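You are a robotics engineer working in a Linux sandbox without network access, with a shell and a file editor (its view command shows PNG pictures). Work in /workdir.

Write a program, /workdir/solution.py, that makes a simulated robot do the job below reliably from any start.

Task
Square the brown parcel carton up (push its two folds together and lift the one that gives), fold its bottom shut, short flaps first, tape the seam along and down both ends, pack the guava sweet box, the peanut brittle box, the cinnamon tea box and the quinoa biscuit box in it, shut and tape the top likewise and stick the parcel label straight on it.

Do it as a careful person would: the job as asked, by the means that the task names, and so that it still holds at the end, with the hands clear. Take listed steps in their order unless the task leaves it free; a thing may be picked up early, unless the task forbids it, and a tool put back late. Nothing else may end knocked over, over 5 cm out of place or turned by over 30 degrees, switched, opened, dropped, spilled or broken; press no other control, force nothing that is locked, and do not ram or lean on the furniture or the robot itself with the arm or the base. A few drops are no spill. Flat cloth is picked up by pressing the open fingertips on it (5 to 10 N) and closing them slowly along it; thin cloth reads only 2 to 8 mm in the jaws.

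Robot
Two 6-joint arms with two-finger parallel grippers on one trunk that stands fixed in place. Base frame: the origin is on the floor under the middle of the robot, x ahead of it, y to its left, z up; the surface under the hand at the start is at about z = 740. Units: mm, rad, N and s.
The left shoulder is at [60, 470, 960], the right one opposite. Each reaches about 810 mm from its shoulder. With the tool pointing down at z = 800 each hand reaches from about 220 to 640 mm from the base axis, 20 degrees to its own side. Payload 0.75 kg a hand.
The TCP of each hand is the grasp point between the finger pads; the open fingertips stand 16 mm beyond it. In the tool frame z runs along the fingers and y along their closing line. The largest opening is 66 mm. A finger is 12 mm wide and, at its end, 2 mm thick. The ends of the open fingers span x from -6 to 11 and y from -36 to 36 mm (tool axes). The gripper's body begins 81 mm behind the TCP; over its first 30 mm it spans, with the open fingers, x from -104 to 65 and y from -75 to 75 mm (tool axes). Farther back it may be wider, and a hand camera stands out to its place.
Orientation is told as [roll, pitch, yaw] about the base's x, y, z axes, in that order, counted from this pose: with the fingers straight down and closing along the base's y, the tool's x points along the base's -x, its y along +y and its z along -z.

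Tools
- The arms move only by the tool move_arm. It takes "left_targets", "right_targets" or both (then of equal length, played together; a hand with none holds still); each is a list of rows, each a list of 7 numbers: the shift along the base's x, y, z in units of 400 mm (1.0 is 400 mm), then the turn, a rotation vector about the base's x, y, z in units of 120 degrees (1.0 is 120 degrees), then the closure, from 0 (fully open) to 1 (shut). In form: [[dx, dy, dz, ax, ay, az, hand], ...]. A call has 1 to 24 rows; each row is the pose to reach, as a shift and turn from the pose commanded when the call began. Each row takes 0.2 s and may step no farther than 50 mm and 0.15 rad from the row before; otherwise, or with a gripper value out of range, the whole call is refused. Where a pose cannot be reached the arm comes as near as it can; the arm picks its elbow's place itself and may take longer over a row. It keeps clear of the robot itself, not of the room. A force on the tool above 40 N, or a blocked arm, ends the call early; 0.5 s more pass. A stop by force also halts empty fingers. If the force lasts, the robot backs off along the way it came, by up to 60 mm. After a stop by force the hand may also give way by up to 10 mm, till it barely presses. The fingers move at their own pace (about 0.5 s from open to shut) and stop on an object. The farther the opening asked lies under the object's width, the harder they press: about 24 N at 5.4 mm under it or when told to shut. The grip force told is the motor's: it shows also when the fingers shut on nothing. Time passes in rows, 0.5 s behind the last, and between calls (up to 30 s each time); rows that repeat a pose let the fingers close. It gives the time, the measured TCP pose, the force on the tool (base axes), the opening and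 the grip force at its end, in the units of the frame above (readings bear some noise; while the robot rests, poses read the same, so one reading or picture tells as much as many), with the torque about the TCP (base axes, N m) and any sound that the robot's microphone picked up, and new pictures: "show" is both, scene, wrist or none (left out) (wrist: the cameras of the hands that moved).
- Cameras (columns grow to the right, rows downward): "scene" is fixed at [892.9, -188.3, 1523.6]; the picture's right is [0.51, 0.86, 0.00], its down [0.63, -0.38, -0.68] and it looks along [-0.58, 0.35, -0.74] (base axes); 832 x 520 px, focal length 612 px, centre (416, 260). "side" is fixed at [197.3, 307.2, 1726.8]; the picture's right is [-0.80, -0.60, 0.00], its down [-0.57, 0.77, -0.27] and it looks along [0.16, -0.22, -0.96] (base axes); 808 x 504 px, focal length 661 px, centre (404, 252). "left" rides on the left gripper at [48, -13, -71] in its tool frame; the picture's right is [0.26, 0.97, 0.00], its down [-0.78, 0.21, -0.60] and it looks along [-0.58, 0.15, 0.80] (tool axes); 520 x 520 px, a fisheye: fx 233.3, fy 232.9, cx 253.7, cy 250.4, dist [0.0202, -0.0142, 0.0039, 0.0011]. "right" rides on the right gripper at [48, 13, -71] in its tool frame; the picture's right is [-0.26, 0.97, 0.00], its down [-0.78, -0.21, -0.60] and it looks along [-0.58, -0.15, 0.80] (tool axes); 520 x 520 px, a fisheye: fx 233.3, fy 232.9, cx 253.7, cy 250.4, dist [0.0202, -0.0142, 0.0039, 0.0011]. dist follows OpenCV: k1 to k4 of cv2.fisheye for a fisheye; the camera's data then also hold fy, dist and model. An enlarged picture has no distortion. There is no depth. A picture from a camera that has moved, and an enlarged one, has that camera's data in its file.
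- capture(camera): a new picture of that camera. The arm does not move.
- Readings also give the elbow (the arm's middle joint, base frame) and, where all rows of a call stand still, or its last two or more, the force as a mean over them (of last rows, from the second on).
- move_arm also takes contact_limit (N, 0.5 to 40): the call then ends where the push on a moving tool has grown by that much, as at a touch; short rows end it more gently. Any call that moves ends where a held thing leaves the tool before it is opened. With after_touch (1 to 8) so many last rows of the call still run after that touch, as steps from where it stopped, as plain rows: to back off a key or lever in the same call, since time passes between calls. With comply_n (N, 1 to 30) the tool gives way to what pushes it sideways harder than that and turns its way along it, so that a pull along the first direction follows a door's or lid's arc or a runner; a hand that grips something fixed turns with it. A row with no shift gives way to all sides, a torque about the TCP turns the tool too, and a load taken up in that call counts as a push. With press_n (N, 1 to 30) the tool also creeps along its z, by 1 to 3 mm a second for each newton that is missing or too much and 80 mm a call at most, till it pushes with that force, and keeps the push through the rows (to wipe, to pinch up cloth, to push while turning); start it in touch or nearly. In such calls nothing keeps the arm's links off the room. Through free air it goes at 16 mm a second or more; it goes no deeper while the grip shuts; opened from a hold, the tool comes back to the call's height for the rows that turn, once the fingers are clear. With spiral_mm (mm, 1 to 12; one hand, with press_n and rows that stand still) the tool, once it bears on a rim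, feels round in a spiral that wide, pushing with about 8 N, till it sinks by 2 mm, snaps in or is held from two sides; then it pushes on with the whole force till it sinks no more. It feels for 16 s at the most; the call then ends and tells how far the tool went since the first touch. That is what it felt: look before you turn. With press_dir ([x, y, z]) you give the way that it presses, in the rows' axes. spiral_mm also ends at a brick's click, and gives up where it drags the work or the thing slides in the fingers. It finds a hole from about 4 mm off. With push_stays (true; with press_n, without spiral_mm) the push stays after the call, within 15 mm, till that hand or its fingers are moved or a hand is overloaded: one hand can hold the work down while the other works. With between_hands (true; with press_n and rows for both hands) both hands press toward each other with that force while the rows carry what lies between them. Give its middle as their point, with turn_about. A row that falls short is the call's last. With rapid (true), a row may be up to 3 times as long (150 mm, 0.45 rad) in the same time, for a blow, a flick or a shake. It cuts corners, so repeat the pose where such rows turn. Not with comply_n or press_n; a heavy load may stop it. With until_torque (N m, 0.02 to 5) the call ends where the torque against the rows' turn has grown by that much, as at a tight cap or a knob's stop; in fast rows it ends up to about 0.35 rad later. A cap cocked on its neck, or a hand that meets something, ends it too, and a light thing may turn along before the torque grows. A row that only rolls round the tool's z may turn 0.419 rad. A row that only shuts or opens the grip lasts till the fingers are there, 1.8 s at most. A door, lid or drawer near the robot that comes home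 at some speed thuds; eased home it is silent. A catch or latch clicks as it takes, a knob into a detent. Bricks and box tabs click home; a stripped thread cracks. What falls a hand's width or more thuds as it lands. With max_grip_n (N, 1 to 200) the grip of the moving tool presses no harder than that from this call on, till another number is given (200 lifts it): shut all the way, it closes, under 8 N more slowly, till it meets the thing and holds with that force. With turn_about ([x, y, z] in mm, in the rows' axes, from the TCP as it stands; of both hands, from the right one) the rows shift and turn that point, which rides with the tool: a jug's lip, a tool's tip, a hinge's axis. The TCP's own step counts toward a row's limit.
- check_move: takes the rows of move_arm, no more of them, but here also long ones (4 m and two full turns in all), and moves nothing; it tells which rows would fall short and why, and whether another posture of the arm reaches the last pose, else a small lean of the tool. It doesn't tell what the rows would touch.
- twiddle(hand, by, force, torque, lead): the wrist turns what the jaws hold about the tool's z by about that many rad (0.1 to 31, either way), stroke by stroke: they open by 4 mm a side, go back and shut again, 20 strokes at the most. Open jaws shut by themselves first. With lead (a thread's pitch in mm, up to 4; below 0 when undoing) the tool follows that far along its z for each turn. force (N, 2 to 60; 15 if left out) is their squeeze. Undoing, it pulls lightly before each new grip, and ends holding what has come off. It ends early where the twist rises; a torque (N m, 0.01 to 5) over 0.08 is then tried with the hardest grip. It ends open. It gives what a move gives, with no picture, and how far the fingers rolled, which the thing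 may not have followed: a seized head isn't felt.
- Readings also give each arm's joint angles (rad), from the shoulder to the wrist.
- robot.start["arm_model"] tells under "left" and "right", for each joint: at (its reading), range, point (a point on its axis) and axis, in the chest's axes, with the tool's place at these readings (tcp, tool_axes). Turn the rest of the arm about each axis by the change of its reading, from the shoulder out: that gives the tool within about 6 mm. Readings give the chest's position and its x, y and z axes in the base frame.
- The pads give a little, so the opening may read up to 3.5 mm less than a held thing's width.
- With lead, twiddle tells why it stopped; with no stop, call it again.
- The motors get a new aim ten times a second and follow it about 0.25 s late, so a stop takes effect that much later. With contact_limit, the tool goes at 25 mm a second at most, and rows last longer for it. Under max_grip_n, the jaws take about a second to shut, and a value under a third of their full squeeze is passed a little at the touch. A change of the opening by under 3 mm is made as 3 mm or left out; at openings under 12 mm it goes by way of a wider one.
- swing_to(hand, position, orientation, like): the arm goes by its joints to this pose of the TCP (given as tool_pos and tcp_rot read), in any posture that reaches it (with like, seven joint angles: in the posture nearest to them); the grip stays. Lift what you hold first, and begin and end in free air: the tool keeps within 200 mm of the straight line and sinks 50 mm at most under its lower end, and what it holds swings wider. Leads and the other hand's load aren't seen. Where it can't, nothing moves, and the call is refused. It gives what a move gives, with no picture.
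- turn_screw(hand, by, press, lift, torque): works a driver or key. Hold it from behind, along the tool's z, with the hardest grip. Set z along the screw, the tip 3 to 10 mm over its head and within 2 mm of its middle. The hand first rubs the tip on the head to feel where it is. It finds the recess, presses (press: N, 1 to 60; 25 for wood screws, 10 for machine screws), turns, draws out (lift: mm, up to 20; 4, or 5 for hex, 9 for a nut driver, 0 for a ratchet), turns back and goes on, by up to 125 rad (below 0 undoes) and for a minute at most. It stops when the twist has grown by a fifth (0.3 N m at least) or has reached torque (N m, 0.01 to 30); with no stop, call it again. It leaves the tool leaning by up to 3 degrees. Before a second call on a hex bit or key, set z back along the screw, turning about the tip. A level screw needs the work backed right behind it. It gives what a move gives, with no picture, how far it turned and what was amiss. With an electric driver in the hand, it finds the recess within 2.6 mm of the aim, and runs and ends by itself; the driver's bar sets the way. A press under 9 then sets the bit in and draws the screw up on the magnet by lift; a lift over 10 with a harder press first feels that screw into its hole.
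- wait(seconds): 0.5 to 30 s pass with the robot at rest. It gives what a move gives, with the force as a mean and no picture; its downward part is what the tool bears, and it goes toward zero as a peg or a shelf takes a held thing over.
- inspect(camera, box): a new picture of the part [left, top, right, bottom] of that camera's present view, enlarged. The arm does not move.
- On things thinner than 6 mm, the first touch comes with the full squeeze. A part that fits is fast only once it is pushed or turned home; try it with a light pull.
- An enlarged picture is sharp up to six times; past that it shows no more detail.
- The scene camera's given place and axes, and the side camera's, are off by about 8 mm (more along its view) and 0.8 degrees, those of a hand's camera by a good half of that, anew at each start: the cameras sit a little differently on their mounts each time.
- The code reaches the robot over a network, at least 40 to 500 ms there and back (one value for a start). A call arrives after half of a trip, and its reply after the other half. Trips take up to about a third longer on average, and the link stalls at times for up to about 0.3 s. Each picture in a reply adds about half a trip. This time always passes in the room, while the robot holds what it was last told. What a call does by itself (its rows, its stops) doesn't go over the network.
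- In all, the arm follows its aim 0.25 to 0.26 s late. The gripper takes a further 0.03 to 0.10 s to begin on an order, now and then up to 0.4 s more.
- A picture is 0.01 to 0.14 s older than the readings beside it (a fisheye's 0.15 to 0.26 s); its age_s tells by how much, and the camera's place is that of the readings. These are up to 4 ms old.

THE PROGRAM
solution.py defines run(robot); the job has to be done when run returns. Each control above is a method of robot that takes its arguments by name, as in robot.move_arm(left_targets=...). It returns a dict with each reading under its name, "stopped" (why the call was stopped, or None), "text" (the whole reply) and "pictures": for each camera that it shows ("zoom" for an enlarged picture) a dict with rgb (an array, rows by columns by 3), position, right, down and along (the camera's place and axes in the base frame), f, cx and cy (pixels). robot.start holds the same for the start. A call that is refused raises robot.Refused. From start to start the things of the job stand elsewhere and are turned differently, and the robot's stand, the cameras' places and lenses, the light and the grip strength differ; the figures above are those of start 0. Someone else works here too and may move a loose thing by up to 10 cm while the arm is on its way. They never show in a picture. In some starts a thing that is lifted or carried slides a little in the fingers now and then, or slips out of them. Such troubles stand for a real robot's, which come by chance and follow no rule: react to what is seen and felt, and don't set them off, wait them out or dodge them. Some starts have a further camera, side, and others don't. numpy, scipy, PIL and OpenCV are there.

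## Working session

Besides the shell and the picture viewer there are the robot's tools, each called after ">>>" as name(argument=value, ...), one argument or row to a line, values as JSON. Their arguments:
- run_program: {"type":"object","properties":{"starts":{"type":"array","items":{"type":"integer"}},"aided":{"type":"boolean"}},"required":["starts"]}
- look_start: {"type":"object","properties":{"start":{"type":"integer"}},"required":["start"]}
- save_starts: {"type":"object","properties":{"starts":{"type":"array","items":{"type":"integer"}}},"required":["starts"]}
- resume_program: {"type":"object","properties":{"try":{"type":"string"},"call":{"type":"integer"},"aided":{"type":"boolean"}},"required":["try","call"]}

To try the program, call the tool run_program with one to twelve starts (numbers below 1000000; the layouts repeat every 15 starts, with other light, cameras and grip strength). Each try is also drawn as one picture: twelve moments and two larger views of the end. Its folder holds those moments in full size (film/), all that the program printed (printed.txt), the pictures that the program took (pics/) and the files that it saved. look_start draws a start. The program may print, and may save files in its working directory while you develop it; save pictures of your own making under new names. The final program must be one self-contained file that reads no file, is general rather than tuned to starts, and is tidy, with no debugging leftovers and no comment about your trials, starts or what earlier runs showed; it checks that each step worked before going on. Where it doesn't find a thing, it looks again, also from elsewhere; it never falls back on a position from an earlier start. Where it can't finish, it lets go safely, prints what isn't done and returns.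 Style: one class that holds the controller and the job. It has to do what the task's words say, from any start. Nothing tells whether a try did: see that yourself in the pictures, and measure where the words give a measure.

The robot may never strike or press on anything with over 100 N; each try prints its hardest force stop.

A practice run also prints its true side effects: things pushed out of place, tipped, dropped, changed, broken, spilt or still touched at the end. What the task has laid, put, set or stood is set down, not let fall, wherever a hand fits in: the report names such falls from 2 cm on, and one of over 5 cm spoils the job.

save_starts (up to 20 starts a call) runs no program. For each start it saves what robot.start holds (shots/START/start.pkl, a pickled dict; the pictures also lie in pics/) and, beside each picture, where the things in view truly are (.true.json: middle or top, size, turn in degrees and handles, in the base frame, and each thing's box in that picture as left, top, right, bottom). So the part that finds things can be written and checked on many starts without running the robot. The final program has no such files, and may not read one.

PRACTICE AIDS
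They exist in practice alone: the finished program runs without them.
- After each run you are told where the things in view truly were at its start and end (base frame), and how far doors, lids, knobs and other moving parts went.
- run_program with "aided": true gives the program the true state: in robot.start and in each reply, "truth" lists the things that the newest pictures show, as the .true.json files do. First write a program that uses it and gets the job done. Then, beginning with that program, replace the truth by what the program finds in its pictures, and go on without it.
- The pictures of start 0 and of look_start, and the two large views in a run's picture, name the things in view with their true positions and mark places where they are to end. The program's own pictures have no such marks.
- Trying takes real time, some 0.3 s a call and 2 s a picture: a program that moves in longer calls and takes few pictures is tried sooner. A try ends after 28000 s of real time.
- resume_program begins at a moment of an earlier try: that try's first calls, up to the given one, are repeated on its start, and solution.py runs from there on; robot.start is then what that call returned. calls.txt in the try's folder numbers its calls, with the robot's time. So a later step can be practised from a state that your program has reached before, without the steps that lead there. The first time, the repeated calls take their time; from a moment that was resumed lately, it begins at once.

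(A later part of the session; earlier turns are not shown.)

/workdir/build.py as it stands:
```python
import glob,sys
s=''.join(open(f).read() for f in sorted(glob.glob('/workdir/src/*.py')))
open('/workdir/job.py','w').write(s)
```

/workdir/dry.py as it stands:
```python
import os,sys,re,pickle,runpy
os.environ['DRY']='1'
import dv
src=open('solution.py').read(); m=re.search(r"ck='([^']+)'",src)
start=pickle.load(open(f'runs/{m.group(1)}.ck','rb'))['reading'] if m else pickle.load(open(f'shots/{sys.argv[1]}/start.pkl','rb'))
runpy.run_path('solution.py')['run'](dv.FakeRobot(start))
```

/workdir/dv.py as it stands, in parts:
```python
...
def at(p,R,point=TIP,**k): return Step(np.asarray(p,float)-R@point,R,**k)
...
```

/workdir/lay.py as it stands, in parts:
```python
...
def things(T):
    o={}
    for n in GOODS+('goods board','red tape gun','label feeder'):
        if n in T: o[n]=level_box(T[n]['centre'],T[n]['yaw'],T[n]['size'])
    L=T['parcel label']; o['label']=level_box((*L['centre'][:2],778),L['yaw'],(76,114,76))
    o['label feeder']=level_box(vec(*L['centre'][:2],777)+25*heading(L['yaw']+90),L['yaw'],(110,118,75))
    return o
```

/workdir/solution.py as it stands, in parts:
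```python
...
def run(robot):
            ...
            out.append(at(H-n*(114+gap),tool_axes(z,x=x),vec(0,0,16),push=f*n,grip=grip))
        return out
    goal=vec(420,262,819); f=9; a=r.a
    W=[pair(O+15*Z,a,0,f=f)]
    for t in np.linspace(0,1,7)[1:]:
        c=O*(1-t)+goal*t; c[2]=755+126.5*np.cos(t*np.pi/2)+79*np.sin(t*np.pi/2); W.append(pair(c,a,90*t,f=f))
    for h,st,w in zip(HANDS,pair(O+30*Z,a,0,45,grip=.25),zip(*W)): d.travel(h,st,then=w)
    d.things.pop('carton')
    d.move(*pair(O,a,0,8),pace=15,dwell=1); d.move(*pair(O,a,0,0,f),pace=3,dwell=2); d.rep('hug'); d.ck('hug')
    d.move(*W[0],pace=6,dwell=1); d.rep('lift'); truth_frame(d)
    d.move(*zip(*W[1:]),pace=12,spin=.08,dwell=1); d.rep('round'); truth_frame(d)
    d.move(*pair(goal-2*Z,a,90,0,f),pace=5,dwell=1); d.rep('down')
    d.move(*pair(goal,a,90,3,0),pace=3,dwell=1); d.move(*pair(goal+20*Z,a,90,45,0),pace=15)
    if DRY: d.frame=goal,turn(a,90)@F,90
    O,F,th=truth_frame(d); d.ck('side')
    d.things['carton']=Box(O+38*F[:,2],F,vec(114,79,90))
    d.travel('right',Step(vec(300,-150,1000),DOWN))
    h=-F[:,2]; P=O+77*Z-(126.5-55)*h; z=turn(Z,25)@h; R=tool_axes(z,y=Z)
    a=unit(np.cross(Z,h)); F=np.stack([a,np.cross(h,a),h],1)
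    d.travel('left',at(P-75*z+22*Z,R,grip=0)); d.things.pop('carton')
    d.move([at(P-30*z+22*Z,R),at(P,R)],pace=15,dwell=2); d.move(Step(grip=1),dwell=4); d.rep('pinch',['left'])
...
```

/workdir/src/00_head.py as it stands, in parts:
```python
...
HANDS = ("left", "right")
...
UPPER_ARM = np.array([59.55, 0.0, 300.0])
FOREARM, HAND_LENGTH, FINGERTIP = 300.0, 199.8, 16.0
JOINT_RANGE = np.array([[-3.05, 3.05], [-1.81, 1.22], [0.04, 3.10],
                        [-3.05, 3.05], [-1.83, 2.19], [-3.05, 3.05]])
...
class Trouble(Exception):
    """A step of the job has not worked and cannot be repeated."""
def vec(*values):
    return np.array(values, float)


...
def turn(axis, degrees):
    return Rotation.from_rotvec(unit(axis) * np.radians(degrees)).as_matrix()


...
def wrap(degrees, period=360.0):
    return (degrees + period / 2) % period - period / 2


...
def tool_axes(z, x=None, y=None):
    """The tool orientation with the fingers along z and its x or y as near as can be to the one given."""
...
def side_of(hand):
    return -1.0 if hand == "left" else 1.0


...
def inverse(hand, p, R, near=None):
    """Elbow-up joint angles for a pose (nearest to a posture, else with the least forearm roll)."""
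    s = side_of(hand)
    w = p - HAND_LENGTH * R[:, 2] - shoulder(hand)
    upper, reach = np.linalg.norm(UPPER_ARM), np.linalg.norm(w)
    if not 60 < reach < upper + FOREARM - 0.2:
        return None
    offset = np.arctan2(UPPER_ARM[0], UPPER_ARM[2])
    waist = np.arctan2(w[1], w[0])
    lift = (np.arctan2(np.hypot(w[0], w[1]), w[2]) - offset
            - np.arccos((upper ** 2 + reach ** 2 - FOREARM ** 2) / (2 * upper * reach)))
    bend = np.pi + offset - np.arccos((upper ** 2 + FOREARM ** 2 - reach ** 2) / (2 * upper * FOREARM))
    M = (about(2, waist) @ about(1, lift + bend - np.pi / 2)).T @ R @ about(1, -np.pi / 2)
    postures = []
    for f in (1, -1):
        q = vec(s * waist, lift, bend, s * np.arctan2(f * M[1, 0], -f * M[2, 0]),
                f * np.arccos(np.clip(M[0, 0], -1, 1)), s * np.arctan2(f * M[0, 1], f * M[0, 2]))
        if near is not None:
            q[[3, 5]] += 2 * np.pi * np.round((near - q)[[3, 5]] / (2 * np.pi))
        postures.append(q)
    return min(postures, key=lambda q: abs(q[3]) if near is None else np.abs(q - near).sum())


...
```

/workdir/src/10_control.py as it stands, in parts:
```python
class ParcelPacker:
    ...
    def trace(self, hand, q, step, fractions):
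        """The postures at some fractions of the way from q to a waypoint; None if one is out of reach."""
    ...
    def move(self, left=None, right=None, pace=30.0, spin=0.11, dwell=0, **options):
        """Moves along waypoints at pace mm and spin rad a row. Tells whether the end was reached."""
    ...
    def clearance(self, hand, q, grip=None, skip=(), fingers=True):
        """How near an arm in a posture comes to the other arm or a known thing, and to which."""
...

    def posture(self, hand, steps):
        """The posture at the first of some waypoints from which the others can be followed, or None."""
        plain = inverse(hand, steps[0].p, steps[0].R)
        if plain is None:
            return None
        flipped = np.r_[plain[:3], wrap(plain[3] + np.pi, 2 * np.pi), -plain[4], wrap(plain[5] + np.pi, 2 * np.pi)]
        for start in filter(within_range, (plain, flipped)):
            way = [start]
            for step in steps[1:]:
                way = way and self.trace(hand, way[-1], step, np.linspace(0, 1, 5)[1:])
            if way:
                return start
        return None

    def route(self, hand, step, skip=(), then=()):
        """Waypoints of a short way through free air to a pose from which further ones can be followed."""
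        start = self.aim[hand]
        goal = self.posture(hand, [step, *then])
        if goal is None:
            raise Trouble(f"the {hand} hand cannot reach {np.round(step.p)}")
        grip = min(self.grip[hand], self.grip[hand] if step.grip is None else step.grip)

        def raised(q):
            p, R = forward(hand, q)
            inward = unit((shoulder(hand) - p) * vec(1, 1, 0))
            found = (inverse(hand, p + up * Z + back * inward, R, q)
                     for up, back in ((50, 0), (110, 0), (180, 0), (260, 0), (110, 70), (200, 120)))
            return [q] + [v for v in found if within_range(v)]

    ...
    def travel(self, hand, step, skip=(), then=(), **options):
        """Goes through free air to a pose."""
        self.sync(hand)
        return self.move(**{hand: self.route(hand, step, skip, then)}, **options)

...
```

```bash
cd /workdir && python3 - <<'EOF'
s=open('src/10_control.py').read()
old=s[s.index('    def posture(self'):s.index('    def route(self')]
new='''    def postures(self, hand, steps, samples=3):
        """For each posture of the wrist in which some waypoints can be followed, the postures on the way."""
        plain = inverse(hand, steps[0].p, steps[0].R)
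        if plain is None:
            return
        flipped = np.r_[plain[:3], wrap(plain[3] + np.pi, 2 * np.pi), -plain[4], wrap(plain[5] + np.pi, 2 * np.pi)]
        for start in filter(within_range, (plain, flipped)):
            way = [start]
            for step in steps[1:]:
                more = self.trace(hand, way[-1], step, np.linspace(0, 1, samples + 1)[1:])
                if more is None:
                    break
                way += more
            else:
                yield np.array(way)

    def ease(self, hand, steps):
        """How far (in mm, more or less) a way stays from the arm's limits, and its postures."""
        best = -np.inf, None
        for way in self.postures(hand, steps):
            limits = np.minimum(way - JOINT_RANGE[:, 0], JOINT_RANGE[:, 1] - way).min()
            stretch = (UPPER_LENGTH + FOREARM) * (1 - np.sin((way[:, 2].min() - STRAIGHT) / 2 + np.pi / 2))
            margin = min(150 * limits, stretch, 150 * (np.abs(way[:, 4]).min() - 0.1), 40.0)
            best = max(best, (margin - np.abs(way[:, 3]).max(), way), key=lambda pair: pair[0])
        return best

    def choose(self, hand, paths, skip=(), grip=None, enough=15.0):
        """Of some lists of waypoints, the one with most room; of those with enough, the first."""
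        best = -np.inf, None
        for steps in paths:
            score, way = self.ease(hand, steps)
            if score > best[0]:
                score = min(score, *(self.clearance(hand, q, grip, skip, False)[0] for q in way[::2]))
                best = max(best, (score, steps), key=lambda pair: pair[0])
            if best[0] >= enough:
                break
        if best[0] < -3:
            raise Trouble(f"the {hand} hand has no room for its next move")
        return best[1]

'''
s=s.replace(old,new)
s=s.replace('''        goal = self.posture(hand, [step, *then])
        if goal is None:
            raise Trouble(f"the {hand} hand cannot reach {np.round(step.p)}")
''','''        way = self.ease(hand, [step, *then])[1]
        if way is None:
            raise Trouble(f"the {hand} hand cannot reach {np.round(step.p)}")
        goal = way[0]
''')
open('src/10_control.py','w').write(s)
s=open('src/00_head.py').read()
s=s.replace('''FOREARM, HAND_LENGTH''','''UPPER_LENGTH = float(np.linalg.norm(UPPER_ARM))
STRAIGHT = float(np.arctan2(UPPER_ARM[0], UPPER_ARM[2]))
FOREARM, HAND_LENGTH''',1)
s=s.replace('''    upper, reach = np.linalg.norm(UPPER_ARM), np.linalg.norm(w)
    if not 60 < reach < upper + FOREARM - 0.2:
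        return None
    offset = np.arctan2(UPPER_ARM[0], UPPER_ARM[2])
''','''    upper, reach = UPPER_LENGTH, np.linalg.norm(w)
    if not 60 < reach < upper + FOREARM - 0.2:
        return None
''').replace("w[2]) - offset","w[2]) - STRAIGHT").replace("np.pi + offset -","np.pi + STRAIGHT -")
open('src/00_head.py','w').write(s)
s=open('solution.py').read()
a=s.index("    lam=0"); b=s.index("    d.move(*pair(O,a,0,8)")
s=s[:a]+'''    def one(h,form,c,a,th,gap=0,f=0,grip=None):
        roll,lam=form; M=turn(a,th); x=turn(a,th+roll)@-Z; H=c+M@(15*Z-44*np.cross(a,Z))
        n=a*side_of(h); z=n*np.cos(np.radians(lam))-x*np.sin(np.radians(lam))
        return at(H-n*(114+gap+6*np.sin(np.radians(abs(lam)))),tool_axes(z,x=x),vec(0,0,16),push=f*n,grip=grip)
    goal=vec(420,262,819); f=9; a=r.a; keys=[(O+30*Z,a,0,30,0,.3),(O,a,0),(O+15*Z,a,0,0,f)]
    for t in np.linspace(0,1,7)[1:]:
        c=O*(1-t)+goal*t; c[2]=755+126.5*np.cos(t*np.pi/2)+79*np.sin(t*np.pi/2); keys.append((c,a,90*t,0,f))
    keys+=[(goal,a,90),(goal+20*Z,a,90,30)]; form={}
    for h in HANDS:
        forms=[(roll,lam) for lam in (0,12) for roll in range(-45,315,30)]; paths=[[one(h,fm,*k) for k in keys] for fm in forms]
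        p=d.choose(h,paths,skip=('carton',),grip=.3); form[h]=forms[[x is p for x in paths].index(True)]; print(h,form[h],d.ease(h,p)[0])
        d.travel(h,p[0],then=p[1:])
    pair=lambda *k:[one(h,form[h],*k) for h in HANDS]; W=[pair(*k) for k in keys[2:-2]]
    d.things.pop('carton')
'''+s[b:]
s=s.replace("goal+20*Z,a,90,45,0","goal+20*Z,a,90,30,0")
open('solution.py','w').write(s)
EOF
python3 build.py; python3 dry.py | grep -v frame | cut -c1-130
```

```text
left (15, 0) 38.77238672106825
right (-45, 0) 24.877473143474123
hug #386 t=725/0 |l [398.6 399.4 881.2] e=[0. 0. 0.] er=[0. 0. 0.] F=[ 0.4 -0.6 -3.9] w=45.9 |r [358.7 142.5 881.2] e=[0. 0. 0.] e
lift #387 t=727/0 |l [398.6 399.4 896.2] e=[0. 0. 0.] er=[0. 0. 0.] F=[ 0.4 -0.6 -3.9] w=45.9 |r [358.7 142.5 896.2] e=[0. 0. 0.] 
round #389 t=734/0 |l [454.7 388.2 878. ] e=[0. 0. 0.] er=[0. 0. 0.] F=[ 0.4 -0.6 -3.9] w=45.9 |r [414.9 131.2 878. ] e=[0. 0. 0.]
down #390 t=736/0 |l [454.7 388.2 861. ] e=[0. 0. 0.] er=[0. 0. 0.] F=[ 0.4 -0.6 -3.9] w=45.9 |r [414.9 131.2 861. ] e=[0. 0. 0.] 
pinch #398 t=761/1 |l [334.8 265.5 896.1] e=[0. 0. 0.] er=[0. 0. 0.] F=[ 0.4 -0.6 -3.9] w=45.9
set #401 t=771/1 |l [485.9 313.8 876.3] e=[0. 0. 0.] er=[0. 0. 0.] F=[ 0.4 -0.6 -3.9] w=45.9
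guava sweet box [328.0, -54.0, 768.0] -89.0 [80.0, 50.0, 38.0]
peanut brittle box [331.0, -166.0, 766.0] -89.0 [75.0, 45.0, 35.0]
cinnamon tea box [414.0, -52.0, 769.0] -89.0 [70.0, 50.0, 40.0]
quinoa biscuit box [417.0, -164.0, 767.0] -89.0 [80.0, 45.0, 36.0]
parcel label [533.0, -31.0, 815.0] -110.0 [76.0, 114.0, 0.0]
goods board [373.0, -109.0, 744.0] -89.0 [220.0, 170.0, 9.0]
label feeder [557.0, -40.0, 777.0] -110.0 [110.0, 118.0, 75.0]
```

>>> resume_program(
  try="048_start11",
  call=380,
  aided=true,
)

```text
start 11: the program ran to its end; ended at 772 s after 34 calls; force stops 0; side effects: none; picture: runs/049_start11/film.png
truly, at the start (base frame, mm): brown parcel carton middle [372.0, 294.0, 742.0], turned -88.0 degrees; guava sweet box middle [328.0, -54.0, 768.0], turned -89.0 degrees; brown parcel carton inside top [328.0, 292.0, 818.0], turned -88.0 degrees; peanut brittle box middle [331.0, -166.0, 766.0], turned -89.0 degrees; cinnamon tea box middle [414.0, -52.0, 769.0], turned -89.0 degrees; quinoa biscuit box middle [417.0, -164.0, 767.0], turned -89.0 degrees; parcel label middle [533.0, -31.0, 815.0], turned -110.0 degrees; brown parcel carton left top flap middle [456.0, 332.0, 748.0], turned to 0.0 degrees (shut 90.0, open 0.0); brown parcel carton left wall middle [371.0, 329.0, 748.0], turned to 2.0 degrees (shut 90.0, open 0.0); brown parcel carton front top flap middle [461.0, 297.0, 742.0], turned to 0.0 degrees (shut 90.0, open 0.0); goods board middle [373.0, -109.0, 744.0], turned -89.0 degrees; brown parcel carton left bottom flap middle [286.0, 326.0, 748.0], turned to 0.0 degrees (shut 90.0, open 0.0); brown parcel carton back bottom flap middle [289.0, 141.0, 751.0], turned to 0.0 degrees (shut 90.0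, open 0.0); brown parcel carton front bottom flap middle [283.0, 291.0, 742.0], turned to 0.0 degrees (shut 90.0, open 0.0); brown parcel carton back wall middle [378.0, 144.0, 751.0], turned to 178.0 degrees (shut 90.0, open 0.0); brown parcel carton back top flap middle [466.0, 147.0, 751.0], turned to 0.0 degrees (shut 90.0, open 0.0)
truly, at the end (base frame, mm): brown parcel carton middle [487.0, 326.0, 792.0], turned -94.0 degrees; guava sweet box middle [328.0, -54.0, 768.0], turned -89.0 degrees; brown parcel carton inside top [411.0, 331.0, 748.0], turned -94.0 degrees; peanut brittle box middle [331.0, -166.0, 766.0], turned -89.0 degrees; cinnamon tea box middle [414.0, -52.0, 769.0], turned -89.0 degrees; quinoa biscuit box middle [417.0, -164.0, 767.0], turned -89.0 degrees; parcel label middle [533.0, -31.0, 815.0], turned -110.0 degrees; brown parcel carton front top flap middle [487.0, 326.0, 881.0], turned to 0.4 degrees (shut 90.0, open 0.0); brown parcel carton right top flap middle [403.0, 221.0, 877.0], turned to 1.4 degrees (shut 90.0, open 0.0); brown parcel carton back top flap middle [335.0, 336.0, 881.0], turned to 1.2 degrees (shut 90.0, open 0.0); brown parcel carton right wall middle [403.0, 220.0, 792.0], turned to 89.7 degrees (shut 90.0, open 0.0); brown parcel carton left top flap middle [418.0, 442.0, 877.0], turned to 1.4 degrees (shut 90.0, open 0.0); brown parcel carton front bottom flap middle [449.0, 329.0, 742.0], turned to 90.2 degrees (shut 90.0, open 0.0); brown parcel carton right bottom flap middle [405.0, 258.0, 746.0], turned to 89.9 degrees (shut 90.0, open 0.0); brown parcel carton back wall middle [334.0, 336.0, 793.0], turned to 90.3 degrees (shut 90.0, open 0.0); brown parcel carton left wall middle [418.0, 443.0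, 792.0], turned to 89.7 degrees (shut 90.0, open 0.0)
truly, parts that move: brown parcel carton left top flap turns from 90 (shut) to 0 (open) degrees: 0 at the start, 0 to 1.4 on the way, 1.4 at the end; brown parcel carton left wall turns from 90 (shut) to 0 (open) degrees: 2 at the start, 2 to 89.7 on the way, 89.7 at the end; brown parcel carton front top flap turns from 90 (shut) to 0 (open) degrees: 0 at the start, -1.7 to 2.6 on the way, 0.4 at the end; brown parcel carton left bottom flap turns from 90 (shut) to 0 (open) degrees: 0 at the start, 0 to 90 on the way, 89.9 at the end; brown parcel carton back bottom flap turns from 90 (shut) to 0 (open) degrees: 0 at the start, 0 to 90.1 on the way, 90 at the end; brown parcel carton front bottom flap turns from 90 (shut) to 0 (open) degrees: 0 at the start, 0 to 90.3 on the way, 90.2 at the end; brown parcel carton back wall turns from 90 (shut) to 0 (open) degrees: 178 at the start, 90.3 to 178 on the way, 90.3 at the end; brown parcel carton back top flap turns from 90 (shut) to 0 (open) degrees: 0 at the start, 0 to 1.2 on the way, 1.2 at the end
   frame [422.3 264.3 866.3] a 81.1 h [   0.1    0.1 -100. ] wall 89.7 n 9 res 1.8
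left (15, 0) 38.772879002790965
right (-45, 0) 24.983889726356576
hug #388 t=725/17 |l [399.  399.4 879.2] e=[ 0.1 -0.1 -2.1] er=[0.3 0.  0.1] F=[ 7.  10.1 -4.1] w=45.9 |r [356.4 143.6 878.5] e=[-2.3  0.9 -2.8] er=[-0.2 -0.1  0.1] F=[ -5.3 -15.2   4.2] w=45.9
CK hug call 388
lift #389 t=726/20 |l [398.5 399.7 894.6] e=[-0.4  0.2 -1.7] er=[0.2 0.4 0.1] F=[ 3.7  8.7 -5.2] w=45.9 |r [358.4 143.1 890.8] e=[-0.3  0.4 -5.5] er=[-0.4  0.5 -0. ] F=[ 2.3 -2.1 -4.6] w=45.9
   frame [425.1 265.4 880.6] a 82.3 h [  -0.2    1.4 -100. ] wall 89.7 n 10 res 1.4
round #393 t=733/32 |l [455.4 388.  875. ] e=[ 0.4 -0.2 -3. ] er=[0.5 0.1 0.1] F=[-3.2  6.3  3.2] w=45.9 |r [411.6 132.3 872.4] e=[-3.1  1.1 -5.6] er=[-0.4  0.1  0.4] F=[-2.6 -8.4  2.5] w=45.9
   frame [425.  262.5 827.6] a 81.0 h [-98.8  15.7   0.2] wall 89.7 n 11 res 1.8
down #396 t=736/37 |l [456.5 388.8 862.3] e=[1.6 0.7 1.3] er=[-0.1 -0.5  0.3] F=[-2.8  7.6  9. ] w=47.0 |r [413.9 132.6 863.4] e=[-0.8  1.3  2.4] er=[ 0.2 -0.1  0.4] F=[ -7.3 -17.8   7.5] w=45.1
   frame [425.3 260.9 818.4] a 81.4 h [-98.9  14.9   0. ] wall 89.7 n 11 res 2.2
CK side call 400
pinch #405 t=759/56 |l [340.7 261.7 895.8] e=[ 0.6 -2.5  0.4] er=[-0.1 -0.4  0. ] F=[-2.7  2.9  7.6] w=2.5
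   frame [412.9 331.9 811.5] a 86.0 h [-3.8 -0.2 99.9] wall 89.7 n 10 res 1.3
set #410 t=768/69 |l [486.9 313.2 877.2] e=[ 1.  -0.6  1. ] er=[-0.  -0.2  0. ] F=[ 1.6 -1.9  9.5] w=2.5
   frame [410.5 331.3 792.4] a 86.1 h [  0.2   0.1 100. ] wall 89.7 n 10 res 1.8
CK stand call 414
guava sweet box [328.0, -54.0, 768.0] -89.0 [80.0, 50.0, 38.0]
peanut brittle box [331.0, -166.0, 766.0] -89.0 [75.0, 45.0, 35.0]
cinnamon tea box [414.0, -52.0, 769.0] -89.0 [70.0, 50.0, 40.0]
quinoa biscuit box [417.0, -164.0, 767.0] -89.0 [80.0, 45.0, 36.0]
parcel label [533.0, -31.0, 815.0] -110.0 [76.0, 114.0, 0.0]
goods board [373.0, -109.0, 744.0] -89.0 [220.0, 170.0, 9.0]
label feeder [557.0, -40.0, 777.0] -110.0 [110.0, 118.0, 75.0]
```

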